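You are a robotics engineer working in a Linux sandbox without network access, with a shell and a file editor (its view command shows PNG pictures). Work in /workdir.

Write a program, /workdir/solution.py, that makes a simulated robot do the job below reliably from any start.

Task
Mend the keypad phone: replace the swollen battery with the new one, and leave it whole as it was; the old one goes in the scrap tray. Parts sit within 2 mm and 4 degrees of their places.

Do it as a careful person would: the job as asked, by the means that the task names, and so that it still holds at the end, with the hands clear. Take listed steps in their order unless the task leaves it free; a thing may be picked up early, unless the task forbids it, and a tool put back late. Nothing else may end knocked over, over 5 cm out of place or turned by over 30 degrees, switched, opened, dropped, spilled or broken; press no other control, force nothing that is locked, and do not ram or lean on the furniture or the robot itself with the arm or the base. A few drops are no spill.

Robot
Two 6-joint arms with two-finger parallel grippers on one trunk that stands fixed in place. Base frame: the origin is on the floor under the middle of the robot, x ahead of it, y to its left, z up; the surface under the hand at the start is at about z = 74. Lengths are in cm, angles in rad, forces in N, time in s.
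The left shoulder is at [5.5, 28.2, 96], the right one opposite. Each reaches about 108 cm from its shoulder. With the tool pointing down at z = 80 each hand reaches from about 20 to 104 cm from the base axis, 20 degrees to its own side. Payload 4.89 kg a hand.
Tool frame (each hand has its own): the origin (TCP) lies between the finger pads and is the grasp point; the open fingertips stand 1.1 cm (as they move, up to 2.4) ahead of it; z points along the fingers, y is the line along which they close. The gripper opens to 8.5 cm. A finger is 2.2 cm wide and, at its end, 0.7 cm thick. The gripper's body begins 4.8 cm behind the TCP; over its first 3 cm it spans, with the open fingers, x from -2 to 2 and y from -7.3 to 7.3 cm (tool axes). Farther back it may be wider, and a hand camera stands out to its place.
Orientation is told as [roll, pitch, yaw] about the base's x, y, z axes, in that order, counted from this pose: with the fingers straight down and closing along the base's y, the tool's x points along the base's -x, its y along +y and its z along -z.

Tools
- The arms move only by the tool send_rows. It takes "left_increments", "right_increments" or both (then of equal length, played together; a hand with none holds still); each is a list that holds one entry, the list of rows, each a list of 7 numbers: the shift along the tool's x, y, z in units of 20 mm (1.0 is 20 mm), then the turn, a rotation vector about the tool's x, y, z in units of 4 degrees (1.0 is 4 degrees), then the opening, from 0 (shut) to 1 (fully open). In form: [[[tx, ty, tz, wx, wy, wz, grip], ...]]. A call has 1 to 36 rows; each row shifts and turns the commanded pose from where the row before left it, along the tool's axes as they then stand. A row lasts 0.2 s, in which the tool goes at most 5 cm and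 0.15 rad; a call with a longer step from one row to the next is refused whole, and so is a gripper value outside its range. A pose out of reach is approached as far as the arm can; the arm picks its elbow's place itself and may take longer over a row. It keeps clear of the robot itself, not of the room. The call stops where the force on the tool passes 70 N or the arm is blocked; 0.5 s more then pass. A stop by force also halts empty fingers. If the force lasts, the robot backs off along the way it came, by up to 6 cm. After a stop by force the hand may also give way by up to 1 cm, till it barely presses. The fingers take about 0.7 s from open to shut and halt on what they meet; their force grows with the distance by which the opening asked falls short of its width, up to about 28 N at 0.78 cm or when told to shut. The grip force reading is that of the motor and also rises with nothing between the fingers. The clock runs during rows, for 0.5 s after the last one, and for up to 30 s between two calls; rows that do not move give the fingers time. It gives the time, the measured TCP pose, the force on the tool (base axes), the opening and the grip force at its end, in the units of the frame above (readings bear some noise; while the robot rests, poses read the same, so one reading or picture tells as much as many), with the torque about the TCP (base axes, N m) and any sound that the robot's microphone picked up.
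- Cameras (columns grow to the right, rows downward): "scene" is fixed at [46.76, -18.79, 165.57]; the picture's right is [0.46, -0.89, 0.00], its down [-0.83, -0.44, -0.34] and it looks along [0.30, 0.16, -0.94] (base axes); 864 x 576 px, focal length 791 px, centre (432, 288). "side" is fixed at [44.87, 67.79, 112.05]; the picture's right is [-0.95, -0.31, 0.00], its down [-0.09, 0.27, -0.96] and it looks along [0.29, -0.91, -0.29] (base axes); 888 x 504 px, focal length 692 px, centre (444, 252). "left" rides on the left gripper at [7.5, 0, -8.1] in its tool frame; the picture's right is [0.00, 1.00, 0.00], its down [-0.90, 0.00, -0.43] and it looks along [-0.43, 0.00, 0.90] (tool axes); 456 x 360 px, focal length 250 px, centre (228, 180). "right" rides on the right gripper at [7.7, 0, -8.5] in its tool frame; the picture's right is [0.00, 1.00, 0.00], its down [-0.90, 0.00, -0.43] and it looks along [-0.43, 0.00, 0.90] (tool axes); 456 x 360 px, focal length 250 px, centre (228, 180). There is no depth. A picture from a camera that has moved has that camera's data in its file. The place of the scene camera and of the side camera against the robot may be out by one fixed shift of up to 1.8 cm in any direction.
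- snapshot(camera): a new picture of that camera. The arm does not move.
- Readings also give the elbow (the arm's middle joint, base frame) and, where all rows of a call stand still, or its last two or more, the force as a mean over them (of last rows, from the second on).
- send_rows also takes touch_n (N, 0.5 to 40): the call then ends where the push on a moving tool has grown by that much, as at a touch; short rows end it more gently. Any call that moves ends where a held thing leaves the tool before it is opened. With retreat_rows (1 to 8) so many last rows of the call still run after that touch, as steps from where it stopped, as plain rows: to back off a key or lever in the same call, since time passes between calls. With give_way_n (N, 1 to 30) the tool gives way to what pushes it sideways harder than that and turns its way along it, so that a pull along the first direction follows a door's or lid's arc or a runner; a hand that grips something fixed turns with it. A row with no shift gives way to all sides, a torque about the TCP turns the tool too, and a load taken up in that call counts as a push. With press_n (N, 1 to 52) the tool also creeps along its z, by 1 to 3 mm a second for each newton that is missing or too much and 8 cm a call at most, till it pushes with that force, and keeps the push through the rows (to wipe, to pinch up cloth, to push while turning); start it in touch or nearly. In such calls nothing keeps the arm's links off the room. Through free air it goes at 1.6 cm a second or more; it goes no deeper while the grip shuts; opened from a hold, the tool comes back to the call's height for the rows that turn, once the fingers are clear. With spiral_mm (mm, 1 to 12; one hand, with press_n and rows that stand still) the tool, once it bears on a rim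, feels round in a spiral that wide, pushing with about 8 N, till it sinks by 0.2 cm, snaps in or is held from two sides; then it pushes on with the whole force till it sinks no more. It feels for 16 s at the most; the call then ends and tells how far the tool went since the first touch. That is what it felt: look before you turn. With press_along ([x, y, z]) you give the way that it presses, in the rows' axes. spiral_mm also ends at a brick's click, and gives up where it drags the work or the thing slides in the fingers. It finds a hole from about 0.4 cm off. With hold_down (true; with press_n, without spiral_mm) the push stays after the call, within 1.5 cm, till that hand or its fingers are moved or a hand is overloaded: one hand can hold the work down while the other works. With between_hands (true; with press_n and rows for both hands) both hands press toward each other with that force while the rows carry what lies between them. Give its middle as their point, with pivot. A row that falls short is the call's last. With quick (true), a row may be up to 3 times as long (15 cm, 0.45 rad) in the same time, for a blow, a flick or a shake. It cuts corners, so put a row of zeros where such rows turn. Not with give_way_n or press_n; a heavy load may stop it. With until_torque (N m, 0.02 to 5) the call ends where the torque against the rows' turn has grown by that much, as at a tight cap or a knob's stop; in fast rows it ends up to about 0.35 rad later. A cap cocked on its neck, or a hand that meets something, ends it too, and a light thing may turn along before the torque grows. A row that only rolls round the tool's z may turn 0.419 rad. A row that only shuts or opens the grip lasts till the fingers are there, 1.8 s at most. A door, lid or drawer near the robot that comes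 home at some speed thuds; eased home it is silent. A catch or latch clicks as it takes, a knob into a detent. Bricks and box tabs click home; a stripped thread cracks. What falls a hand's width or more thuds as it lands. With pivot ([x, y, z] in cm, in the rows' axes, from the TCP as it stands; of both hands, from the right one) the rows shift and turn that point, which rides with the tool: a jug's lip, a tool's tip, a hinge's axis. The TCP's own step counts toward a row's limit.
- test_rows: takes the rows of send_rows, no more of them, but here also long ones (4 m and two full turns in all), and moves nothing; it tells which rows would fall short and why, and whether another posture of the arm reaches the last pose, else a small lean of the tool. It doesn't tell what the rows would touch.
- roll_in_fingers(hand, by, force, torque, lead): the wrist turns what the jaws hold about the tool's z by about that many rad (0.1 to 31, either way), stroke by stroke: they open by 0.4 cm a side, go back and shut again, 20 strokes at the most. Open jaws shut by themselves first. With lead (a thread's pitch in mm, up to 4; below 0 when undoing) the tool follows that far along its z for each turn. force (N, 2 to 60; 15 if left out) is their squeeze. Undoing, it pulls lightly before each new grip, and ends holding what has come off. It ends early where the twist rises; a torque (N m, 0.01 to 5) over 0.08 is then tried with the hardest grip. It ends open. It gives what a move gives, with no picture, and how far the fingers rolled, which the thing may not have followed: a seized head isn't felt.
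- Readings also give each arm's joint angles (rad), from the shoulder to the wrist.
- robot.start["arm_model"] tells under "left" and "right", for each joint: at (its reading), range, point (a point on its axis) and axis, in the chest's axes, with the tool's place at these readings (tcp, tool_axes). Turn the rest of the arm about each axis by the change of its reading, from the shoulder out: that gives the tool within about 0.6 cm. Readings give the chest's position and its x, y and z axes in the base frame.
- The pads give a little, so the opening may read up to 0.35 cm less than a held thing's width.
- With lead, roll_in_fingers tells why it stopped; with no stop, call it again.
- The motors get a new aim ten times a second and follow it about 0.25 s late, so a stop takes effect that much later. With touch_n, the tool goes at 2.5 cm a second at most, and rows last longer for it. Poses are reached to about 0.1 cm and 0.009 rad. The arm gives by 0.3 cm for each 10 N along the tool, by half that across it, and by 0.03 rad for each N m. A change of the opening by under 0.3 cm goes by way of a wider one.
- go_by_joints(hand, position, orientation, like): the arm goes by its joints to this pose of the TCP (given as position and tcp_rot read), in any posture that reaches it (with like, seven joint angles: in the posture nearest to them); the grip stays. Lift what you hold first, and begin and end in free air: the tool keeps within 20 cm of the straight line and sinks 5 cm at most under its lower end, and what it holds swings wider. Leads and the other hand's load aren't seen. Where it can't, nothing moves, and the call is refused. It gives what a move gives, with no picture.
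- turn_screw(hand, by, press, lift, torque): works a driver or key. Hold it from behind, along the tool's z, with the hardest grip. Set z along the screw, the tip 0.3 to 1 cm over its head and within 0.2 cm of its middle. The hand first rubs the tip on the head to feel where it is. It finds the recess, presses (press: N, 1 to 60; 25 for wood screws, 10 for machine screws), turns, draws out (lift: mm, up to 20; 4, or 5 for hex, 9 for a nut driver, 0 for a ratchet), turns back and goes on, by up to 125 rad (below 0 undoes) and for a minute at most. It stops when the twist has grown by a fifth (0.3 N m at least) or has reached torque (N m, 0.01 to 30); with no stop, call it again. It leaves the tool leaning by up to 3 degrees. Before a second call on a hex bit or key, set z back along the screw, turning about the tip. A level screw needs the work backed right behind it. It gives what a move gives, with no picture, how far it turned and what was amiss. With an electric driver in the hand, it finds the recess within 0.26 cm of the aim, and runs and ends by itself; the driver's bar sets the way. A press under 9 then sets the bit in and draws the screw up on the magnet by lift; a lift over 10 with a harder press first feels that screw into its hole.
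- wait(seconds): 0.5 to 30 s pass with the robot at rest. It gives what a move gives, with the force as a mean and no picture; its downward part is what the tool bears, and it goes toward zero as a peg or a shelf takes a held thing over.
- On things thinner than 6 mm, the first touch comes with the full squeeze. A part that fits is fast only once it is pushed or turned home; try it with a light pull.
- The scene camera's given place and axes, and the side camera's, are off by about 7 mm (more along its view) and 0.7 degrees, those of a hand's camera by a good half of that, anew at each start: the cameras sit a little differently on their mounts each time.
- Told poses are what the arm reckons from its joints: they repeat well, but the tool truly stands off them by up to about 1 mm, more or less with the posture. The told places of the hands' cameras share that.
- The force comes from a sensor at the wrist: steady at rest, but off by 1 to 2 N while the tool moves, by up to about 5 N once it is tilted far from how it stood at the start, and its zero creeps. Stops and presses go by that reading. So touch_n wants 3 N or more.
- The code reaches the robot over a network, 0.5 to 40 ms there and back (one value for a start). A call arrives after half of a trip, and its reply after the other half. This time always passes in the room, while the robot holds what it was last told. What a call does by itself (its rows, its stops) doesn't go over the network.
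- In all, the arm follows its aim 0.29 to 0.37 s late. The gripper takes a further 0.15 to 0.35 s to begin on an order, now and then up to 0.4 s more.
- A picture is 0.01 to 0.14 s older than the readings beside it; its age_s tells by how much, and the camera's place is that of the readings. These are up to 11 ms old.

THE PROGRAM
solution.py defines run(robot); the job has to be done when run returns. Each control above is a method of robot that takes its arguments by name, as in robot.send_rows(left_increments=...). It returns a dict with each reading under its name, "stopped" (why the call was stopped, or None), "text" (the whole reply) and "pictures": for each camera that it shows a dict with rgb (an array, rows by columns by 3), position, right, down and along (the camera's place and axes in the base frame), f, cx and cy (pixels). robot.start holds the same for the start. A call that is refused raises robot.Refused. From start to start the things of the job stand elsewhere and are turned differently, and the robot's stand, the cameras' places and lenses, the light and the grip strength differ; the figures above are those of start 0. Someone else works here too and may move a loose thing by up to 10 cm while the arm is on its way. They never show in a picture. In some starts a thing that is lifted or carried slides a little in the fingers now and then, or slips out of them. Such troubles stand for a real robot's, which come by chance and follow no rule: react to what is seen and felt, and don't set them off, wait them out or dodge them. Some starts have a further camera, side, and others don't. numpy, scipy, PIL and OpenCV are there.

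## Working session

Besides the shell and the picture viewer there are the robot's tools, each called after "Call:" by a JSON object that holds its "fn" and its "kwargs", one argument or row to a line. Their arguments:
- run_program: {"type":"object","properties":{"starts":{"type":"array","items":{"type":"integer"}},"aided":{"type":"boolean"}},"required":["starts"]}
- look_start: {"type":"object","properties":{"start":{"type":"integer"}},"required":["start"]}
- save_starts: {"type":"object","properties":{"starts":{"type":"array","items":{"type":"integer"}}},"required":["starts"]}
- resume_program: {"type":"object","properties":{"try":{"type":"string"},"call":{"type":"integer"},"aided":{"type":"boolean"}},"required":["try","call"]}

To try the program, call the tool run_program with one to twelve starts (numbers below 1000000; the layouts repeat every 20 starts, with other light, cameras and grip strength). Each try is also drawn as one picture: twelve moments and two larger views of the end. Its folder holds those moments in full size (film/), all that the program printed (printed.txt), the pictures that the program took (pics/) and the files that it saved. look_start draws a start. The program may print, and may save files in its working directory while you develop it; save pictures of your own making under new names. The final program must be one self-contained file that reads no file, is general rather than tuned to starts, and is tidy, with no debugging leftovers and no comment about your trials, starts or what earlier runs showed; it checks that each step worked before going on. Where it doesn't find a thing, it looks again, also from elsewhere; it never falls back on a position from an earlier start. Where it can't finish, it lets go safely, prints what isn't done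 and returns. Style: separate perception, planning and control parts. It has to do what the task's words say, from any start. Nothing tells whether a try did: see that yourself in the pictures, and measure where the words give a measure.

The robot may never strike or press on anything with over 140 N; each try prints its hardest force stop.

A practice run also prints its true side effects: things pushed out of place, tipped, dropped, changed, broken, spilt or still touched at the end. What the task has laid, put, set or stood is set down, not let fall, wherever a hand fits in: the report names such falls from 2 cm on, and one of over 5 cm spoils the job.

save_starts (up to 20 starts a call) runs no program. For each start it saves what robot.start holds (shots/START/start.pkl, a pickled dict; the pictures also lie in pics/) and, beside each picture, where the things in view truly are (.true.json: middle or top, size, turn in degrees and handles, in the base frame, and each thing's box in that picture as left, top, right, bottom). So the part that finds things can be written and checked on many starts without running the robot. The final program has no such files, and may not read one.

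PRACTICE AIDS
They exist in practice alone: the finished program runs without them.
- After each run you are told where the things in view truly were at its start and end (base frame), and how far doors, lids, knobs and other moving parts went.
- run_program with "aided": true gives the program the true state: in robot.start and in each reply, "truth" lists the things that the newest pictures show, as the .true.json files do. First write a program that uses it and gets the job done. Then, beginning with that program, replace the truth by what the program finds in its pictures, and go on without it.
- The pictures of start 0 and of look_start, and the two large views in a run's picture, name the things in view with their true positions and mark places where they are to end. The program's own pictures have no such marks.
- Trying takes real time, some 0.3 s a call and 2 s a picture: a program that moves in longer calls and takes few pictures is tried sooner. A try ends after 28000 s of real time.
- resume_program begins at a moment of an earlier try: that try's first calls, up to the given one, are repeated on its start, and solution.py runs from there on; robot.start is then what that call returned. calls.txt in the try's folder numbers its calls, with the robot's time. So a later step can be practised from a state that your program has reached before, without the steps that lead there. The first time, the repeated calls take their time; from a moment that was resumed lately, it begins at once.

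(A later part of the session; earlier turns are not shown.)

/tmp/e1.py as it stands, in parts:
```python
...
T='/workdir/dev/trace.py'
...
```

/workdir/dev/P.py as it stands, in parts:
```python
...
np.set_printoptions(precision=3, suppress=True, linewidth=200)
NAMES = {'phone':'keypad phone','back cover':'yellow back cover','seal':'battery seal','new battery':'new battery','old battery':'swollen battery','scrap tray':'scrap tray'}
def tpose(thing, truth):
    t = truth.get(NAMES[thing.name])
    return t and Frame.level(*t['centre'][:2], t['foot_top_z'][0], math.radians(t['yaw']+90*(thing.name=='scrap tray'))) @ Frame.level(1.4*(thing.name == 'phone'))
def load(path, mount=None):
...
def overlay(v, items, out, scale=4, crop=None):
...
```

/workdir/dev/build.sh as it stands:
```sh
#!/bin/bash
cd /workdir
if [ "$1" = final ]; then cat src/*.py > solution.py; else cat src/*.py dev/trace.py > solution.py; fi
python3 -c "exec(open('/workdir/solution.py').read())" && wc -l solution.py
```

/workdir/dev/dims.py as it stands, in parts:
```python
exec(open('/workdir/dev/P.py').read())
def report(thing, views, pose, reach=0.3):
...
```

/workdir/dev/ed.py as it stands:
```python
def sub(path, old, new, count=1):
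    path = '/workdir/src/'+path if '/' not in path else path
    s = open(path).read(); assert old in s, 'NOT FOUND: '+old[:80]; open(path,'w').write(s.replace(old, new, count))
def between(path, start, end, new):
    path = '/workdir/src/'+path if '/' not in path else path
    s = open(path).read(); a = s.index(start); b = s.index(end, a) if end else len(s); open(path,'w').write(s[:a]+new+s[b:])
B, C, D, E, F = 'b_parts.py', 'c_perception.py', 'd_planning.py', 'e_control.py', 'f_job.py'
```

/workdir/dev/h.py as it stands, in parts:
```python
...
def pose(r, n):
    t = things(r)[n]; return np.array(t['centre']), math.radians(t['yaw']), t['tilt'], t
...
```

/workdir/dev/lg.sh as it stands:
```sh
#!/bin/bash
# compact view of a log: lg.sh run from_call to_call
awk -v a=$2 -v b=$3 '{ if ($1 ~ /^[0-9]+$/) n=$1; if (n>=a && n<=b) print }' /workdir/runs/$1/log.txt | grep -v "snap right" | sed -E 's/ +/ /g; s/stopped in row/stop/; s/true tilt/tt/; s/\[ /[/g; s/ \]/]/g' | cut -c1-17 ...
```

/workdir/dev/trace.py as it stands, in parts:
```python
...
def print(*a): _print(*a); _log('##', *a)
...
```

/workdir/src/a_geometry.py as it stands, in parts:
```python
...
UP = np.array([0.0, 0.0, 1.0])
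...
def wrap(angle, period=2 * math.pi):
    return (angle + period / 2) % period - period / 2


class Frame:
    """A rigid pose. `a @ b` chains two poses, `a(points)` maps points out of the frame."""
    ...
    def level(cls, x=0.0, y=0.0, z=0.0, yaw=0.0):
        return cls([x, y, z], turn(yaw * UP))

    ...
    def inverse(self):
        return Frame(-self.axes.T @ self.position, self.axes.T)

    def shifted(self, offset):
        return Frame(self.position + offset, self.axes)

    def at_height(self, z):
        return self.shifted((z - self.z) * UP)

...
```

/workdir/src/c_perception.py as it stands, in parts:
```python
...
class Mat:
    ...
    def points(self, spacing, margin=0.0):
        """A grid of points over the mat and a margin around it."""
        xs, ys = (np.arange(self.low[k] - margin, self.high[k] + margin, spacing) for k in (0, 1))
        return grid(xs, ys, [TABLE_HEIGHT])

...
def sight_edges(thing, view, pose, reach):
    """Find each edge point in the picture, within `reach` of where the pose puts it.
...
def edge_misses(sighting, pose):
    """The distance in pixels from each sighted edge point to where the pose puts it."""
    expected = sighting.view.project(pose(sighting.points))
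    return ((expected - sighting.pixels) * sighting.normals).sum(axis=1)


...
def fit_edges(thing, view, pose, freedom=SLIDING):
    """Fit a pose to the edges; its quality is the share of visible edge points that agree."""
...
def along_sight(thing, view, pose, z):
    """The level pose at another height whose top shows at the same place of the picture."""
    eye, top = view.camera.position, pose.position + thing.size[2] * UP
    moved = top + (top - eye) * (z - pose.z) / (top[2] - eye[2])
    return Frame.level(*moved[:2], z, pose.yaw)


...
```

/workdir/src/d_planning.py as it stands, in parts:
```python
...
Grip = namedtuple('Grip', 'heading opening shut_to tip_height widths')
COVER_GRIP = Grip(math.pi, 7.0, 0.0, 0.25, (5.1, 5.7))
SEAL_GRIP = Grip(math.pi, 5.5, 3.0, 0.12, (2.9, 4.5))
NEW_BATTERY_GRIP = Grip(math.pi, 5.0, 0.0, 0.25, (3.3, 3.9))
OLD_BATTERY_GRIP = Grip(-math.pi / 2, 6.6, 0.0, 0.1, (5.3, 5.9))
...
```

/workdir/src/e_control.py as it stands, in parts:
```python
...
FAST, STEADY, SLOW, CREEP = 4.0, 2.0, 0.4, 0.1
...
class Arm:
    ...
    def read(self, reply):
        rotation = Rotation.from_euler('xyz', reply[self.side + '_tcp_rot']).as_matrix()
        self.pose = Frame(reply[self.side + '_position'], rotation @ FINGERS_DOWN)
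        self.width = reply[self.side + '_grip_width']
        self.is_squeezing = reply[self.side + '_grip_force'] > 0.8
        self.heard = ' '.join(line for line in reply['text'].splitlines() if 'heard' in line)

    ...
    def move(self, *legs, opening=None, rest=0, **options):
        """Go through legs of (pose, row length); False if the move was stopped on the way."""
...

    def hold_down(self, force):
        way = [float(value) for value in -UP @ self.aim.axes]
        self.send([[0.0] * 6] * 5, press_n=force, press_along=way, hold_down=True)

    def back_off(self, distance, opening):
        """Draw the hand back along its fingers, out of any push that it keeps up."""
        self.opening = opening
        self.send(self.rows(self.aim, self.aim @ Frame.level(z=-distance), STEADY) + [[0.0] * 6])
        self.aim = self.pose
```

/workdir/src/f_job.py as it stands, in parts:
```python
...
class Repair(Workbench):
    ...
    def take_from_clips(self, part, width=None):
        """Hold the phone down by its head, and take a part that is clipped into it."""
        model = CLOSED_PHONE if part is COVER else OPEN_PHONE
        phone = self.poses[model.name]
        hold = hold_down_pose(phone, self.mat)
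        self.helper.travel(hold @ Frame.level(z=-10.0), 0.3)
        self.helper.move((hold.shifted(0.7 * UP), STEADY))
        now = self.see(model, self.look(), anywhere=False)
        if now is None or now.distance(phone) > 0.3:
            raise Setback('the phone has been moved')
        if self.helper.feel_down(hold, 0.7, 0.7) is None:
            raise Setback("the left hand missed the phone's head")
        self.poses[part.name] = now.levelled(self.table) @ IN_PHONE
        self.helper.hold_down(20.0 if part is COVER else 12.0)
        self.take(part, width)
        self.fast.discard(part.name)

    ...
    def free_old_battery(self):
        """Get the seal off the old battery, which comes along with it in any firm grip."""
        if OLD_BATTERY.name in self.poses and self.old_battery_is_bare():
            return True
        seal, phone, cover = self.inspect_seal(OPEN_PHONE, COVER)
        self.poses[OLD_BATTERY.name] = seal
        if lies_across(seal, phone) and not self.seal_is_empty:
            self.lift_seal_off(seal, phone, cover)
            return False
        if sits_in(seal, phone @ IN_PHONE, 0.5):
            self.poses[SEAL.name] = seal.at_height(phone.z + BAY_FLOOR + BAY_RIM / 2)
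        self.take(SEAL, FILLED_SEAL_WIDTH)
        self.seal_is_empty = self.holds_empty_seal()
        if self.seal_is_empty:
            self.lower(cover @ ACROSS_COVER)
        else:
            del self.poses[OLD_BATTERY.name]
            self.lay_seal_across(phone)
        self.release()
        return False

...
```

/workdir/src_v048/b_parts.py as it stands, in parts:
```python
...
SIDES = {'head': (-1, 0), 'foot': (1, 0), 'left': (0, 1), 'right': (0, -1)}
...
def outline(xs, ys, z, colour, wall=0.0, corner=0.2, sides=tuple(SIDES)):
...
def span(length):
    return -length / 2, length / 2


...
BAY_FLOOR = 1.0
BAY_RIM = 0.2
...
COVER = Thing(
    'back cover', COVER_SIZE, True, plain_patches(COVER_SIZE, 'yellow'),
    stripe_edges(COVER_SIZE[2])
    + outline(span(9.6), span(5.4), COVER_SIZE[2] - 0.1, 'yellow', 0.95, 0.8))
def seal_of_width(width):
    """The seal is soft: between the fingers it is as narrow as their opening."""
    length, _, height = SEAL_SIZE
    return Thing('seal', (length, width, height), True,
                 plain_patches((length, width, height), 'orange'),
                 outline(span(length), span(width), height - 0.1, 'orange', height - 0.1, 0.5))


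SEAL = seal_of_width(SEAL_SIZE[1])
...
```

```bash
cd /workdir && echo S8; dev/lg.sh 055_start8 15 27; grep "^   21 " runs/055_start8/log.txt; dev/lg.sh 055_start8 65 82; echo S4; dev/lg.sh 055_start4 46 58;  dev/lg.sh 055_start4 102 116; echo S7; dev/lg.sh 055_start7 90 106
```

```text
S8
 15 [27.5] r n=11 p=[71.61 10.58 80.95] F=[-0.5 -0.3 0.6] w=8.52 gf=0.0 
 find phone: [71.61 10.87 73.97] yaw -61.9 tilt 0.0 ERR [0.02 0.05 -0.03] +0.1 tt 0 q=[1.0]
take_from_clips back cover
 17 [30.5] l n=11 p=[65.78 21.48 87.36] F=[-0.8 0.7 1.] w=0.2 gf=0.0 
 18 [32.1] l n=5 p=[68.05 17.39 79.38] F=[-0.5 0.2 0.9] w=0.2 gf=0.0 
 find phone: [71.62 10.86 73.97] yaw -61.9 tilt 0.0 ERR [0.03 0.05 -0.03] +0.1 tt 0 q=[0.98]
 20 [34.7] l n=14 touch_n p=[68.09 17.39 78.68] F=[-0.7 0.4 1.4] w=0.2 gf=0.1 stop 10 TOUCH
 21 [36.5] l n=5 press_n,press_along,hold_down p=[68.04 17.42 78.7] F=[-1.1 0.1 1.] w=0.64 gf=2.3 stops so far: 1, the hardest at 70 N | stop 5 the force on the tool passed it
take back cover
 22 [39.4] r n=11 touch_n p=[71.64 10.88 77.22] F=[0.2 -0.2 0.9] w=7.0 gf=0.0 stops so far: 1, the hardest at 70 N
 23 [41.5] r n=1 p=[71.62 10.87 77.25] F=[-0.2 -0.3 1.1] w=5.4 gf=37.2 stops so far: 1, the hardest at 70 N
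 24 [44.2] r n=10 p=[71.69 10.91 78.79] F=[-0.4 0.3 0.5] w=5.4 gf=37.3 heard: pop | stops so far: 1, the hardest at 70 N
 25 [46.0] l n=6 p=[65.76 21.77 87.35] F=[-0.2 0. 0.4] w=1.0 gf=0.0 stops so far: 1, the hardest at 70 N
 26 [48.9] l n=11 p=[45.01 52. 101.91] F=[0. 0. 0.6] w=1.0 gf=0.0 stops so far: 1, the hardest at 70 N
lower
 27 [51.2] r n=8 p=[61.7 6.26 79.18] F=[0.2 0.1 1.] w=5.4 gf=37.2 stops so far: 1, the hardest at 70 N
   21 [36.5] l n=5 press_n,press_along,hold_down p=[68.04 17.42 78.7 ] F=[-1.1  0.1  1. ] w=0.64 gf=2.3 stops so far: 1, the hardest at 70 N | stopped in row 5 the force on the tool passed its limit at 70 N (the readings are from after the stop); the commanded pose is now the measured one
 65 [121.6] r n=2 p=[71.64 10.79 80.96] F=[-0.3 -0.3 0.6] w=8.52 gf=0.0 stops so far: 1, the hardest at 70 N
 find old battery: [71.65 10.78 75.17] yaw -150.7 tilt 0.0 ERR [-0.03 0.04 -0.03] +0.3 tt 0 q=[1.0]
take old battery
 67 [124.6] r n=11 touch_n p=[71.69 10.8 77.23] F=[0.2 -0.1 1.3] w=6.64 gf=0.1 stops so far: 1, the hardest at 70 N
 68 [126.7] r n=1 p=[71.68 10.8 77.25] F=[-0.4 -0.4 1.1] w=5.6 gf=37.2 stops so far: 1, the hardest at 70 N
 69 [128.7] r n=12 p=[72.79 3.53 79.01] F=[-0.3 0.1 1.6] w=2.0 gf=1.6 stops so far: 1, the hardest at 70 N | stop 8 the held thing left the tool; the commanded pose is now the
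 70 [130.1] r n=1 p=[72.82 3.65 79.] F=[-0.7 -0.4 1.] w=0.0 gf=30.4 stops so far: 1, the hardest at 70 N
## Trying again: the old battery slipped from the fingers.
let_go
 71 [131.0] r n=1 p=[72.79 3.66 80.9] F=[-0.3 -0.3 0.5] w=0.0 gf=30.7 stops so far: 1, the hardest at 70 N
scrap_old_battery
 72 [132.7] r n=2 p=[72.83 3.77 81.01] F=[-0.8 -0.5 0.7] w=8.48 gf=0.1 stops so far: 1, the hardest at 70 N
 find old battery: [72.76 5.03 75.25] yaw -133.6 tilt 21.8 ERR [0. -0.33 1.25] +0.4 tt 20 q=[0.0, 0.0, 0.0, 0.0, 0.0, 0.0, 0.0, 0.0, 0.0, 0.0, 1.0]
 74 [134.0] r n=2 p=[72.75 5.06 80.96] F=[-0.2 -1.1 1.4] w=8.48 gf=0.1 stops so far: 1, the hardest at 70 N
 find old battery: [72.74 5.12 75.45] yaw -133.5 tilt 21.9 ERR [-0.05 -0.41 1.45] +0.5 tt 20 q=[0.0, 0.0, 0.0, 0.0, 0.0, 0.0, 0.0, 0.0, 0.0, 0.0, 1.0]
take old battery
 76 [138.3] r n=17 touch_n p=[73.08 4.66 76.81] F=[-0.2 -1.9 1.5] w=6.6 gf=0.1 stops so far: 1, the hardest at 70 N
 77 [140.4] r n=1 p=[73.08 4.65 76.83] F=[-0.4 -1.6 1.2] w=5.6 gf=37.7 stops so far: 1, the hardest at 70 N
 78 [143.1] r n=10 p=[74.42 -6.69 79.21] F=[-0.1 0. -0.3] w=5.6 gf=37.5 stops so far: 1, the hardest at 70 N
 find scrap tray: [72.51 -6.98 73.97] yaw 0.1 tilt 0.0 ERR [-0.02 0.01 -0.03] +0.1 tt 0 q=[1.0]
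lower
 80 [144.5] r n=3 p=[72.58 -6.98 78.36] F=[0. -0.3 0.8] w=5.6 gf=37.5 stops so far: 1, the hardest at 70 N
 81 [146.4] r n=15 touch_n p=[72.54 -7.02 76.48] F=[-0.2 -0.1 1.7] w=5.6 gf=37.4 stops so far: 1, the hardest at 70 N | stop 7 TOUCH
 -> lower 0.6160159980328217 
 82 [147.7] r n=1 p=[72.54 -7.02 76.48] F=[-0.3 0.1 1.3] w=6.6 gf=0.1 stops so far: 1, the hardest at 70 N
S4
 46 [89.2] r n=2 p=[80.08 -12.26 80.91] F=[-0.7 0.5 -0.2] w=5.57 gf=0.0 
 47 [91.1] l n=6 p=[77.9 -0.27 86.71] F=[0.1 0.2 -0.5] w=0.99 gf=0.0 
 48 [95.2] l n=17 p=[45.14 52.08 102.22] F=[0.4 -0.2 -0.3] w=0.99 gf=0.1 
free_old_battery
 49 [96.9] r n=2 p=[80.15 -12.25 80.95] F=[-0.6 0.2 -0.2] w=8.51 gf=0.1 
 find seal: [80.14 -12.3 75.43] yaw -79.7 tilt 2.4 ERR [0.1 0.02 0.33] +0.3 tt 0 q=[0.5, 0.71, 0.51, 0.5, 0.49, 0.43, 0.5, 0.46, 0.44, 0.43, 0.65, 0.65, 0.65, 0.71, 0.71, 0.96
 find phone: [80.13 -12.23 74.01] yaw -79.6 tilt 0.0 ERR [0.05 -0.02 0.01] +0.4 tt 0 q=[1.0]
 find back cover: [67.66 -12.18 74.01] yaw -79.3 tilt 0.0 ERR [-0.05 -0.13 0.01] -0.3 tt 0 q=[1.0]
take seal
 51 [100.4] r n=12 touch_n p=[80.16 -12.21 76.94] F=[-0.1 0.1 -0.1] w=5.52 gf=0.0 
 52 [101.7] r n=1 p=[80.15 -12.22 76.98] F=[-1. 0.6 1.3] w=5.31 gf=42.9 
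## Trying again: the fingers did not shut on the seal.
let_go
 53 [103.0] r n=1 p=[80.16 -12.24 76.85] F=[-0.5 0.3 -0.4] w=7.87 gf=0.1 
 54 [104.4] r n=3 p=[80.14 -12.23 81.] F=[-0.4 0. -0.1] w=7.87 gf=0.0 
free_old_battery
 55 [107.7] r n=13 p=[80.14 -12.35 81.01] F=[-0.5 -0.2 0.2] w=8.48 gf=0.1 
 find old battery: None q=[0.0, 0.0, 0.0, 0.0, 0.0, 0.0, 0.0, 0.0, 0.0, 0.0, 0.0]
 57 [111.3] r n=13 p=[80.15 -12.35 81.01] F=[0. 0.3 -0.2] w=8.48 gf=0.0 
 find seal: [80.19 -12.11 75.01] yaw -79.4 tilt 0.0 ERR [-0.09 0.01 -0.09] +0.6 tt 0 q=[0.46, 0.65, 0.49, 0.44, 0.64, 0.5, 0.5, 0.47, 0.5, 0.5, 0.64, 0.67, 0.44, 0.64, 0.65, 0
 find phone: [80.2 -12.23 74.01] yaw -79.6 tilt 0.0 ERR [0.05 -0.05 0.01] +0.4 tt 0 q=[1.0]
 find back cover: [67.69 -12.19 74.01] yaw -79.3 tilt 0.0 ERR [-0.03 -0.11 0.01] -0.3 tt 0 q=[1.0]
take seal
 find new battery: [80.16 -12.2 75.01] yaw -79.0 tilt 0.0 ERR [-0. -0.04 0.01] -0.0 tt 1 q=[0.88, 0.88, 0.88, 0.88, 0.88]
 find phone: [80.13 -12.22 74.01] yaw -79.2 tilt 0.0 ERR [0.03 -0.05 0.01] -0.2 tt 0 q=[1.0]
fit seal
 103 [192.0] r n=13 p=[67.67 -12.13 81.07] F=[0.1 0.2 0.3] w=8.51 gf=0.0 
 find seal: [67.77 -12.19 75.06] yaw -169.0 tilt 0.0 ERR [0.05 0.08 0.06] -0.0 tt 0 q=[1.0]
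take seal
 105 [194.8] r n=10 touch_n p=[67.75 -12.22 77.51] F=[-0.4 0.3 0.3] w=5.52 gf=0.1 
 106 [196.5] r n=1 p=[67.77 -12.19 77.61] F=[-0.7 0.4 2.5] w=2.88 gf=3.5 
## Trying again: the fingers did not shut on the seal.
let_go
 107 [198.0] r n=1 p=[67.74 -12.18 77.51] F=[-0.6 0.6 0.1] w=5.36 gf=0.2 
 108 [199.1] r n=2 p=[67.74 -12.18 81.01] F=[-0.3 0.4 -0.8] w=5.36 gf=0.2 
fit seal
 109 [200.2] r n=2 p=[67.74 -12.17 81.03] F=[0.1 0.5 -0.7] w=8.51 gf=0.0 
 find seal: [67.77 -12.22 75.06] yaw -168.8 tilt 0.0 ERR [0.03 0.02 0.06] +0.2 tt 0 q=[1.0]
take seal
 111 [203.0] r n=10 touch_n p=[67.79 -12.22 77.56] F=[-0.7 0. 0.7] w=5.52 gf=0.1 
 112 [204.5] r n=1 p=[67.79 -12.22 77.6] F=[-0.6 0.2 2.9] w=3.07 gf=2.6 
insert seal
 113 [208.2] r n=15 p=[79.27 -7.98 79.34] F=[-0.5 0.1 -0.1] w=3.07 gf=2.4 
 held[0.2 0. 0.26] seal: [79.29 -8.19 77.06] yaw -79.0 tilt 0.8 ERR [0.18 -0.04 0.36] +0.0 tt 1 q=[0.52, 0.52, 0.53, 0.52, 0.52, 1.0, 1.0]
 find phone: [80.16 -12.23 74.01] yaw -79.2 tilt 0.0 ERR [0.06 -0.02 0.01] -0.2 tt 0 q=[1.0]
lower
 115 [209.9] r n=4 p=[80.13 -12.08 79.15] F=[-0.6 0.3 -0.2] w=3.07 gf=1.8 
 116 [211.6] r n=17 touch_n p=[80.13 -12.07 78.23] F=[-0.5 0.4 0.] w=3.07 gf=1.4 stop 6 TOUCH
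 -> lower 0.9378503487777436 
S7
 90 [153.3] l n=9 p=[70.98 4.81 82.03] F=[0.2 0.4 -1.2] w=8.48 gf=0.0 
 91 snap left
 CAL [1.0, 1.0, 1.0, 1.0] [-0.04 0.11 -0.28 -0.31 -0.04 -0.3]
 92 [156.3] l n=11 p=[73.03 20.32 81.13] F=[-0.5 -0.4 -1.1] w=8.48 gf=0.2 
 93 snap left
 find new battery: [72.87 20.34 75.37] yaw -108.1 tilt 0.0 ERR [0.1 -0.1 0.07] -0.1 tt 0 q=[0.9, 0.9, 0.9, 0.9, 0.9]
lay_out new battery
take new battery
 94 [158.9] l n=9 touch_n p=[72.92 20.38 77.97] F=[-0.8 -0.4 -0.5] w=5.0 gf=0.0 
 95 [161.3] l n=1 p=[72.87 20.38 78.31] F=[-1.8 0.1 6.9] w=0.0 gf=11.7 
let_go
 96 [162.3] l n=2 p=[72.88 20.38 79.1] F=[-0.2 0.1 0.] w=0.0 gf=16.2 stop 2 the held thing left the tool; the commanded pose is now the measured one
 97 [165.7] l n=14 p=[44.92 51.93 101.96] F=[-0.4 -0.3 -0.7] w=0.0 gf=16.5 
## Trying again: the fingers did not shut on the new battery.
let_go
fit new battery
 98 [170.1] r n=19 p=[71.95 19.37 81.07] F=[-0.2 -0.9 -0.1] w=8.53 gf=0.0 
 find new battery: [74.15 19.99 75.37] yaw -109.1 tilt 0.0 ERR [-0.01 0.05 0.07] -0.1 tt 0 q=[0.89, 0.89, 0.89, 0.89, 0.89]
 100 [171.2] r n=2 p=[72.69 18.52 81.18] F=[-0.3 -0.1 0.3] w=8.53 gf=0.0 
 find new battery: [74.13 20.02 75.37] yaw -109.0 tilt 0.0 ERR [-0.03 0.02 0.07] -0.0 tt 0 q=[0.89, 0.89, 0.89, 0.89, 0.89]
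fetch new battery
let_go
 102 [175.6] r n=18 p=[49.93 -41.99 101.91] F=[-0.2 -0.5 0.4] w=8.53 gf=0.0 
 103 [179.1] l n=14 p=[74.07 19.91 81.03] F=[0.4 -0.1 -0.4] w=8.53 gf=0.1 
 104 snap left
 find new battery: [73.98 19.98 75.37] yaw -108.9 tilt 0.0 ERR [0.06 -0.11 0.07] +0.1 tt 0 q=[0.89, 0.89, 0.89, 0.89, 0.89]
lay_out new battery
take new battery
 105 [181.7] l n=9 touch_n p=[73.87 19.98 77.93] F=[-0.4 -0.3 -0.6] w=5.0 gf=0.0 
 106 [183.1] l n=1 p=[73.88 19.97 77.85] F=[-0.4 -0.6 -0.1] w=3.6 gf=21.5 
lower
```

```bash
cd /workdir && python3 - <<'EOF'
exec(open('/workdir/dev/P.py').read())
ims=[]
for n,th in ((50,SEAL),(114,seal_of_width(3.07))):
    v,d=load(f'runs/055_start4/s{n:03d}.pkl'); T=tpose(SEAL,d['truth']); print(d['truth']['battery seal'])
    c=d['truth']['battery seal']['centre']; T=T.at_height(c[2]-0.45)
    f=fit_edges(th,v,T); print(f.quality, T.inverse()(f.pose.position))
    s=sight_edges(th,v,f.pose,0.3); m=edge_misses(s,f.pose)
    for side,o in SIDES.items():
        k=(s.outward[:,:2]==o).all(1); print(side, np.round(m[k],1), np.round(s.points[k,2],1)[:3])
    ims.append(cv2.resize(overlay(v,[(th,f.pose)],None,6,14),(600,760)))
cv2.imwrite('/tmp/o.png', np.hstack(ims))
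EOF
```

```text
{'name': 'battery seal', 'centre': [80.1, -12.2, 75.6], 'size': [6.3, 4.3, 0.9], 'yaw': -80.0, 'tilt': 0, 'foot_top_z': [75.1, 76.0]}
0.875 [-0.051  0.024  0.   ]
head [ 0.3 -0.   0.  -0.   0.1  0.1  0.2 -0.1 -0.  -0.1 -0.4 -0.2 -0.6 -0.5] [0.8 0.8 0.8]
foot [-0.4  0.6  0.6  0.8  1.   0.1  0.2  0.2 -0.2 -1.1 -0.9 -0.8 -0.4 -0.4] [0. 0. 0.]
left [ 1.6  1.3  1.   1.3  1.   1.   1.2  1.1  0.8  0.6  0.9  0.8  0.4  0.8  0.8  0.5  0.5  0.5  0.4  0.1  0.2 -0. ] [0.8 0.8 0.8]
right [0.3 0.  0.1 0.3 0.3 0.4 0.3 0.4 0.4 0.3 0.7 0.7 0.8 1.4 1.3 1.2 1.1 1.1 1.2 1.3 1.6 0.9] [0.8 0.8 0.8]
{'name': 'battery seal', 'centre': [79.3, -8.0, 77.2], 'size': [6.3, 4.3, 0.9], 'yaw': -79.0, 'tilt': 1, 'foot_top_z': [76.7, 77.7]}
0.5185185185185185 [ 0.039 -0.034  0.   ]
head [1.4 1.5 1.7 2.  1.6 1.6 1.6 1.5 1.6] [0.8 0.8 0.8]
foot [0.5 0.4 0.4 0.2 0.3 0.4 0.4 0.4 0.4] [0. 0. 0.]
left [1.7 1.8 1.8 1.9] [0.8 0.8 0.8]
right [0.2 0.2 0.  0.3] [0.8 0.8 0.8]
```

View /tmp/o.png

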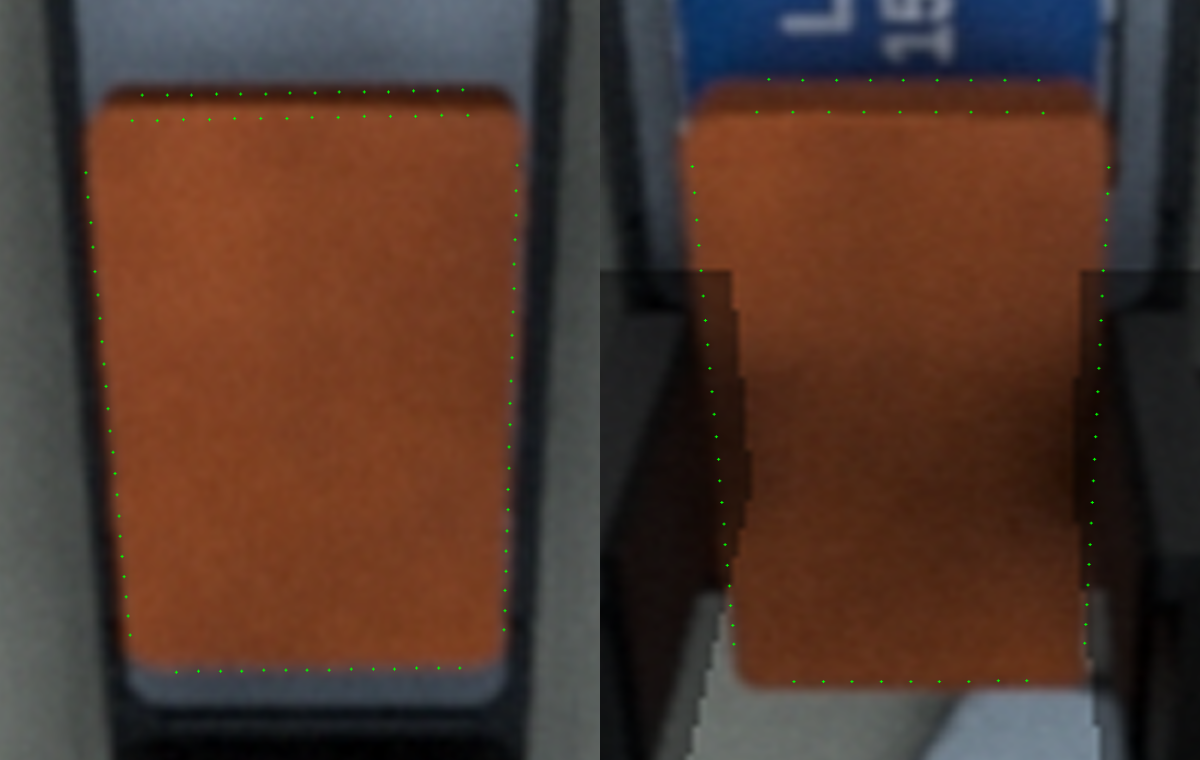

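```bash
cd /workdir && cat > dev/bias.py <<'EOF'
exec(open('/workdir/dev/P.py').read())
for run in sorted(glob.glob('runs/052*')+glob.glob('runs/055*')):
  out=[]
  for f in sorted(glob.glob(run+'/s*.pkl')):
    d=pickle.load(open(f,'rb')); t=d['truth'].get('battery seal')
    if not t or t['tilt']>1 or np.linalg.norm(np.array(t['centre'][:2])-d['hand'][0][:2])>1.5: continue
    v,d=load(f); held=d['held'] and d['held'][0]=='seal'
    if d['held'] and not held: continue
    th=seal_of_width(d['width']) if held else SEAL
    T=tpose(SEAL,d['truth']).at_height(t['centre'][2]-0.45)
    if abs(wrap(T.yaw-d['H'].yaw,math.pi))>0.3: continue
    f0=fit_edges(th,v,T); s=sight_edges(th,v,f0.pose,0.25); m=edge_misses(s,f0.pose)
    b={k:np.median(m[(s.outward[:,:2]==o).all(1)]) if (s.outward[:,:2]==o).all(1).any() else np.nan for k,o in SIDES.items()}
    out.append(f"{'H' if held else ''}{b['head']+b['foot']:.1f}/{b['left']+b['right']:.1f}(q{f0.quality:.2f})")
  print(run[5:], ' '.join(out))
EOF
python3 dev/bias.py
```

```text
052_start15 0.9/0.7(q1.00) 0.9/0.8(q1.00) 0.5/0.5(q1.00) 0.8/0.5(q1.00) 0.8/0.1(q1.00) H1.2/0.4(q1.00) 0.5/0.5(q1.00) 1.0/0.7(q1.00)
052_start2 1.5/1.5(q0.67) 1.8/1.4(q0.65) 1.2/1.4(q0.96) 1.1/0.8(q1.00) 0.7/0.2(q1.00) H1.0/0.7(q1.00) 1.3/1.0(q0.94) 1.7/1.4(q0.81)
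052_start3 0.8/0.8(q1.00) 0.8/0.7(q1.00) 0.2/0.4(q1.00) 0.7/0.4(q1.00) 0.2/0.0(q1.00)
052_start9 0.8/0.2(q1.00) 0.8/0.3(q1.00) 0.0/-0.0(q1.00) 0.7/0.1(q1.00) 0.6/0.1(q1.00) 0.2/-0.3(q1.00) H0.3/0.2(q1.00) 0.2/0.1(q1.00) 1.0/0.4(q1.00)
055_start10 1.1/1.2(q0.96) 1.3/1.0(q0.96) 1.5/1.0(q0.97) 0.9/0.8(q1.00) 0.6/0.4(q1.00) H0.6/0.3(q1.00) 0.9/0.8(q1.00) 1.2/1.2(q0.96)
055_start3 1.0/0.8(q1.00) 0.9/0.7(q1.00) 0.4/0.4(q1.00) 0.8/0.6(q1.00) 0.4/0.0(q1.00) H0.8/0.4(q1.00) 0.4/0.3(q1.00) 1.0/0.9(q1.00)
055_start4 0.2/1.7(q0.69) 0.6/1.5(q0.69) -0.1/1.5(q0.88) 0.2/1.3(q0.94) 0.8/1.1(q0.99) 1.2/1.3(q0.90) 0.5/0.5(q1.00) 0.9/0.4(q1.00) H2.0/2.0(q0.52) 0.2/1.1(q0.86) -0.7/1.5(q0.68)
055_start5 1.6/0.9(q0.93) 1.5/0.9(q0.81) 1.3/0.7(q0.94) 0.9/0.7(q1.00) 0.5/-0.0(q1.00) H0.6/0.9(q1.00) 1.2/0.9(q0.94) 1.5/0.9(q0.79)
055_start7 1.2/1.5(q0.79) 1.2/1.5(q0.81) 1.1/1.4(q0.92) 0.5/1.4(q0.94) 1.7/1.2(q0.78) 1.0/0.6(q1.00) H1.8/1.4(q0.66) 1.4/1.2(q0.97) 1.5/1.7(q0.54)
055_start8 0.9/0.7(q1.00) 0.9/0.6(q0.99) 0.7/0.3(q1.00) 0.4/0.4(q1.00) 0.5/0.1(q1.00) H0.8/0.3(q1.00) 0.3/0.4(q1.00) 0.9/0.7(q1.00)
```

```bash
cd /workdir && for g in 1.6 2.2; do echo gamma $g; sed "s/    th=seal_of_width/    v.image=v.image**$g\n    th=seal_of_width/" dev/bias.py > /tmp/b.py; python3 /tmp/b.py; done
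```

```text
gamma 1.6
052_start15 1.0/0.3(q1.00) 1.0/0.4(q1.00) 0.4/-0.1(q1.00) 0.5/0.3(q1.00) 0.9/-0.3(q1.00) H1.2/0.1(q0.94) 0.5/0.0(q1.00) 1.0/0.4(q1.00)
052_start2 1.2/0.9(q1.00) 1.3/0.9(q0.94) 0.7/0.5(q1.00) 0.7/0.6(q1.00) 0.5/0.0(q1.00) H0.8/0.4(q1.00) 0.9/0.4(q1.00) 1.2/0.8(q1.00)
052_start3 0.8/0.4(q1.00) 0.8/0.3(q1.00) -0.2/-0.1(q1.00) -2.5/0.1(q0.81) 0.2/-0.3(q1.00)
052_start9 0.4/-0.0(q1.00) 0.4/0.0(q1.00) -0.3/-0.4(q1.00) 0.4/-0.3(q1.00) 1.0/-0.3(q1.00) 0.1/-0.6(q1.00) H0.7/-0.1(q1.00) -0.0/-0.3(q1.00) 0.8/0.1(q1.00)
055_start10 0.7/0.6(q1.00) 0.8/0.5(q1.00) 0.8/0.3(q1.00) 0.2/0.4(q1.00) 0.6/0.1(q1.00) H0.3/-0.1(q1.00) 0.4/0.3(q1.00) 1.0/0.7(q1.00)
055_start3 0.8/0.5(q1.00) 0.5/0.4(q1.00) 0.3/0.0(q1.00) 0.7/0.2(q1.00) 0.5/-0.3(q1.00) H1.4/-0.0(q0.70) 0.2/-0.1(q1.00) 0.7/0.5(q1.00)
055_start4 0.9/1.0(q1.00) 1.0/0.9(q1.00) 1.3/0.8(q0.99) 0.2/0.6(q1.00) 1.1/0.7(q1.00) 1.4/0.9(q0.86) 0.9/0.2(q1.00) 0.5/0.2(q1.00) H1.8/1.3(q0.63) 0.5/0.5(q1.00) 0.8/0.9(q1.00)
055_start5 1.0/0.5(q1.00) 1.0/0.3(q1.00) 0.6/0.0(q1.00) 1.1/0.4(q1.00) 0.4/-0.3(q1.00) H0.1/0.6(q1.00) 0.6/0.2(q1.00) 0.9/0.4(q1.00)
055_start7 1.1/1.0(q1.00) 0.8/1.0(q0.99) 0.7/0.7(q1.00) 0.1/0.6(q1.00) 1.3/0.9(q0.90) 0.5/0.4(q0.99) H2.2/0.8(q0.71) 0.9/0.7(q1.00) 1.4/1.2(q0.88)
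055_start8 0.4/0.3(q1.00) 0.5/0.3(q1.00) 0.2/-0.2(q1.00) 0.2/0.1(q1.00) 0.0/-0.1(q1.00) H0.7/-0.1(q1.00) -0.2/-0.1(q1.00) 0.4/0.3(q1.00)
gamma 2.2
052_start15 0.9/0.1(q1.00) 0.9/0.3(q1.00) 0.3/-0.2(q1.00) 0.4/0.1(q1.00) 0.8/-0.6(q1.00) H2.6/-0.1(q0.72) 0.3/-0.2(q1.00) 0.9/0.2(q1.00)
052_start2 0.9/0.5(q1.00) 1.0/0.6(q1.00) 0.5/0.1(q1.00) 0.7/0.4(q1.00) 0.6/-0.1(q1.00) H1.2/0.1(q1.00) 0.7/0.1(q1.00) 1.0/0.6(q1.00)
052_start3 0.7/0.2(q1.00) 0.7/0.1(q1.00) -0.4/-0.2(q1.00) -2.3/-0.2(q0.81) 0.1/-0.5(q1.00)
052_start9 0.3/-0.1(q1.00) 0.3/-0.1(q1.00) -0.5/-0.6(q1.00) 0.2/-0.4(q1.00) 0.8/-0.5(q1.00) -0.2/-0.8(q1.00) H1.2/-0.3(q1.00) -0.7/-0.4(q1.00) 0.6/-0.1(q1.00)
055_start10 0.5/0.3(q1.00) 0.5/0.2(q1.00) 0.5/0.0(q1.00) 0.4/0.1(q1.00) 0.8/0.0(q1.00) H0.9/-0.4(q1.00) 0.1/0.0(q1.00) 0.8/0.4(q1.00)
055_start3 0.7/0.3(q1.00) 0.4/0.2(q1.00) 0.2/-0.2(q1.00) 0.4/0.0(q1.00) nan/-0.5(q0.81) H1.8/-0.2(q0.67) 0.1/-0.2(q1.00) 0.6/0.4(q1.00)
055_start4 0.5/0.6(q1.00) 0.7/0.5(q1.00) 1.0/0.4(q1.00) -0.1/0.2(q1.00) 1.0/0.3(q1.00) 1.4/0.5(q0.89) 0.9/0.0(q1.00) 0.6/0.0(q0.99) H1.9/0.9(q0.69) 0.2/0.1(q1.00) 0.5/0.6(q1.00)
055_start5 0.8/0.2(q1.00) 0.8/0.0(q1.00) 0.3/-0.4(q1.00) 1.2/0.2(q0.96) 0.4/-0.5(q1.00) H0.6/0.5(q1.00) 0.3/-0.2(q1.00) 0.6/0.1(q1.00)
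055_start7 0.9/0.9(q1.00) 0.5/0.7(q1.00) 0.5/0.4(q1.00) -0.1/0.3(q1.00) 1.3/0.7(q0.94) 0.7/0.2(q0.99) H2.2/0.5(q0.70) 0.7/0.3(q1.00) 1.2/1.0(q1.00)
055_start8 0.2/0.1(q1.00) 0.3/0.1(q1.00) 0.0/-0.4(q1.00) 0.5/-0.2(q1.00) 0.8/-0.3(q1.00) H1.1/-0.3(q1.00) -0.4/-0.4(q1.00) 0.2/0.1(q1.00)
```

```bash
cd /workdir && cat > /tmp/b.py <<'EOF'
exec(open('/workdir/dev/P.py').read())
data=[]
for run in sorted(glob.glob('runs/052*')+glob.glob('runs/055*')+glob.glob('runs/048*')):
  for f in sorted(glob.glob(run+'/s*.pkl')):
    d=pickle.load(open(f,'rb')); t=d['truth'].get('battery seal')
    if not t or t['tilt']>1 or np.linalg.norm(np.array(t['centre'][:2])-d['hand'][0][:2])>1.5: continue
    held=d['held'] and d['held'][0]=='seal'
    if d['held'] and not held: continue
    v,d=load(f); T=tpose(SEAL,d['truth']).at_height(t['centre'][2]-0.45)
    if abs(wrap(T.yaw-d['H'].yaw,math.pi))>0.3: continue
    v.colours=None; v.rgb=None
    data.append((v,T,held,d['width']))
print(len(data))
for g,z,dl,dw in ((1,.8,0,0),(1,.88,0,0),(1,.88,.03,.05),(1.3,.88,0,.04),(1.6,.88,0,.02),(1.6,.9,0.03,.02),(1.3,.85,0.04,.04),(1.3,.9,0.04,.04)):
    Q=[];E=[];H=[]
    for v,T,held,w in data:
        W=(w+0.03 if held else 4.3)+dw
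        th=SEAL._replace(edges=outline(span(6.3+dl),span(W),z,'orange',z,0.5))
        u=copy.copy(v); u.image=v.image**g
        f=fit_edges(th,u,T); Q.append(f.quality); H.append(bool(held)); E.append((Frame.level(yaw=v.camera.yaw+math.pi/2).inverse())(f.pose.position-T.position)[:2])
    Q=np.array(Q);H=np.array(H);E=np.array(E)
    print(g,z,dl,dw,'free low',np.sort(Q[~H])[:6],'held low',np.sort(Q[H])[:4],'err',E.mean(0),E.std(0))
EOF
python3 /tmp/b.py
```

```text
114
1 0.8 0 0 free low [0.542 0.653 0.653 0.667 0.681 0.694] held low [0.667 0.71  1.    1.   ] err [-0.027 -0.02 ] [0.07  0.065]
1 0.88 0 0 free low [0.75  0.819 0.861 0.875 0.889 0.931] held low [0.871 1.    1.    1.   ] err [ 0.004 -0.022] [0.069 0.062]
1 0.88 0.03 0.05 free low [0.792 0.847 0.875 0.931 0.931 0.944] held low [0.    0.76  0.778 0.824] err [ 0.002 -0.023] [0.067 0.061]
1.3 0.88 0 0.04 free low [0.806 0.833 0.931 0.944 0.958 0.972] held low [0.    0.    0.778 0.824] err [ 0.005 -0.023] [0.065 0.061]
1.6 0.88 0 0.02 free low [0.806 0.944 0.972 0.986 0.986 0.986] held low [0.857 0.889 0.917 0.935] err [ 0.004 -0.023] [0.066 0.061]
1.6 0.9 0.03 0.02 free low [0.806 0.917 0.958 0.972 0.986 0.986] held low [0.815 0.87  0.875 0.882] err [ 0.007 -0.023] [0.067 0.061]
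1.3 0.85 0.04 0.04 free low [0.806 0.944 0.972 0.986 1.    1.   ] held low [0.824 0.846 0.88  0.882] err [-0.013 -0.024] [0.066 0.061]
1.3 0.9 0.04 0.04 free low [0.736 0.806 0.889 0.903 0.917 0.931] held low [0.    0.704 0.778 0.786] err [ 0.007 -0.023] [0.066 0.062]
```

```bash
cd /workdir && cat > /tmp/e5.py <<'EOF'
exec(open('/workdir/dev/ed.py').read())
sub(B, "outline(span(length), span(width), height - 0.1, 'orange', height - 0.1, 0.5))", "outline(span(length), span(width + 0.02), height - 0.02, 'orange', height - 0.02, 0.5))")
sub(D, "SEAL_GRIP = Grip(math.pi, 5.5, 3.0, 0.12, (2.9, 4.5))", "SEAL_GRIP = Grip(math.pi, 5.5, 3.0, 0.12, (2.5, 4.5))")
sub(D, "NEW_BATTERY_GRIP = Grip(math.pi, 5.0, 0.0, 0.25, (3.3, 3.9))", "NEW_BATTERY_GRIP = Grip(math.pi, 5.0, 0.0, 0.14, (3.3, 3.9))")
between(E, "    def hold_down(self, force):", "    def back_off(", '''    def bear_down(self):
        """Aim a little below a touch, so that the springy arm keeps up a push of some 12 N."""
        self.move((self.aim.shifted(-0.4 * UP), CREEP))

''')
sub(F, "        self.helper.hold_down(20.0 if part is COVER else 12.0)\n", "        self.helper.bear_down()\n")
sub(F, "self.poses[SEAL.name] = seal.at_height(phone.z + BAY_FLOOR + BAY_RIM / 2)", "self.poses[SEAL.name] = along_sight(SEAL, self.view, seal, phone.z + BAY_FLOOR + BAY_RIM / 2)")
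EOF
python3 /tmp/e5.py && dev/build.sh
```

```text
1492 solution.py
```

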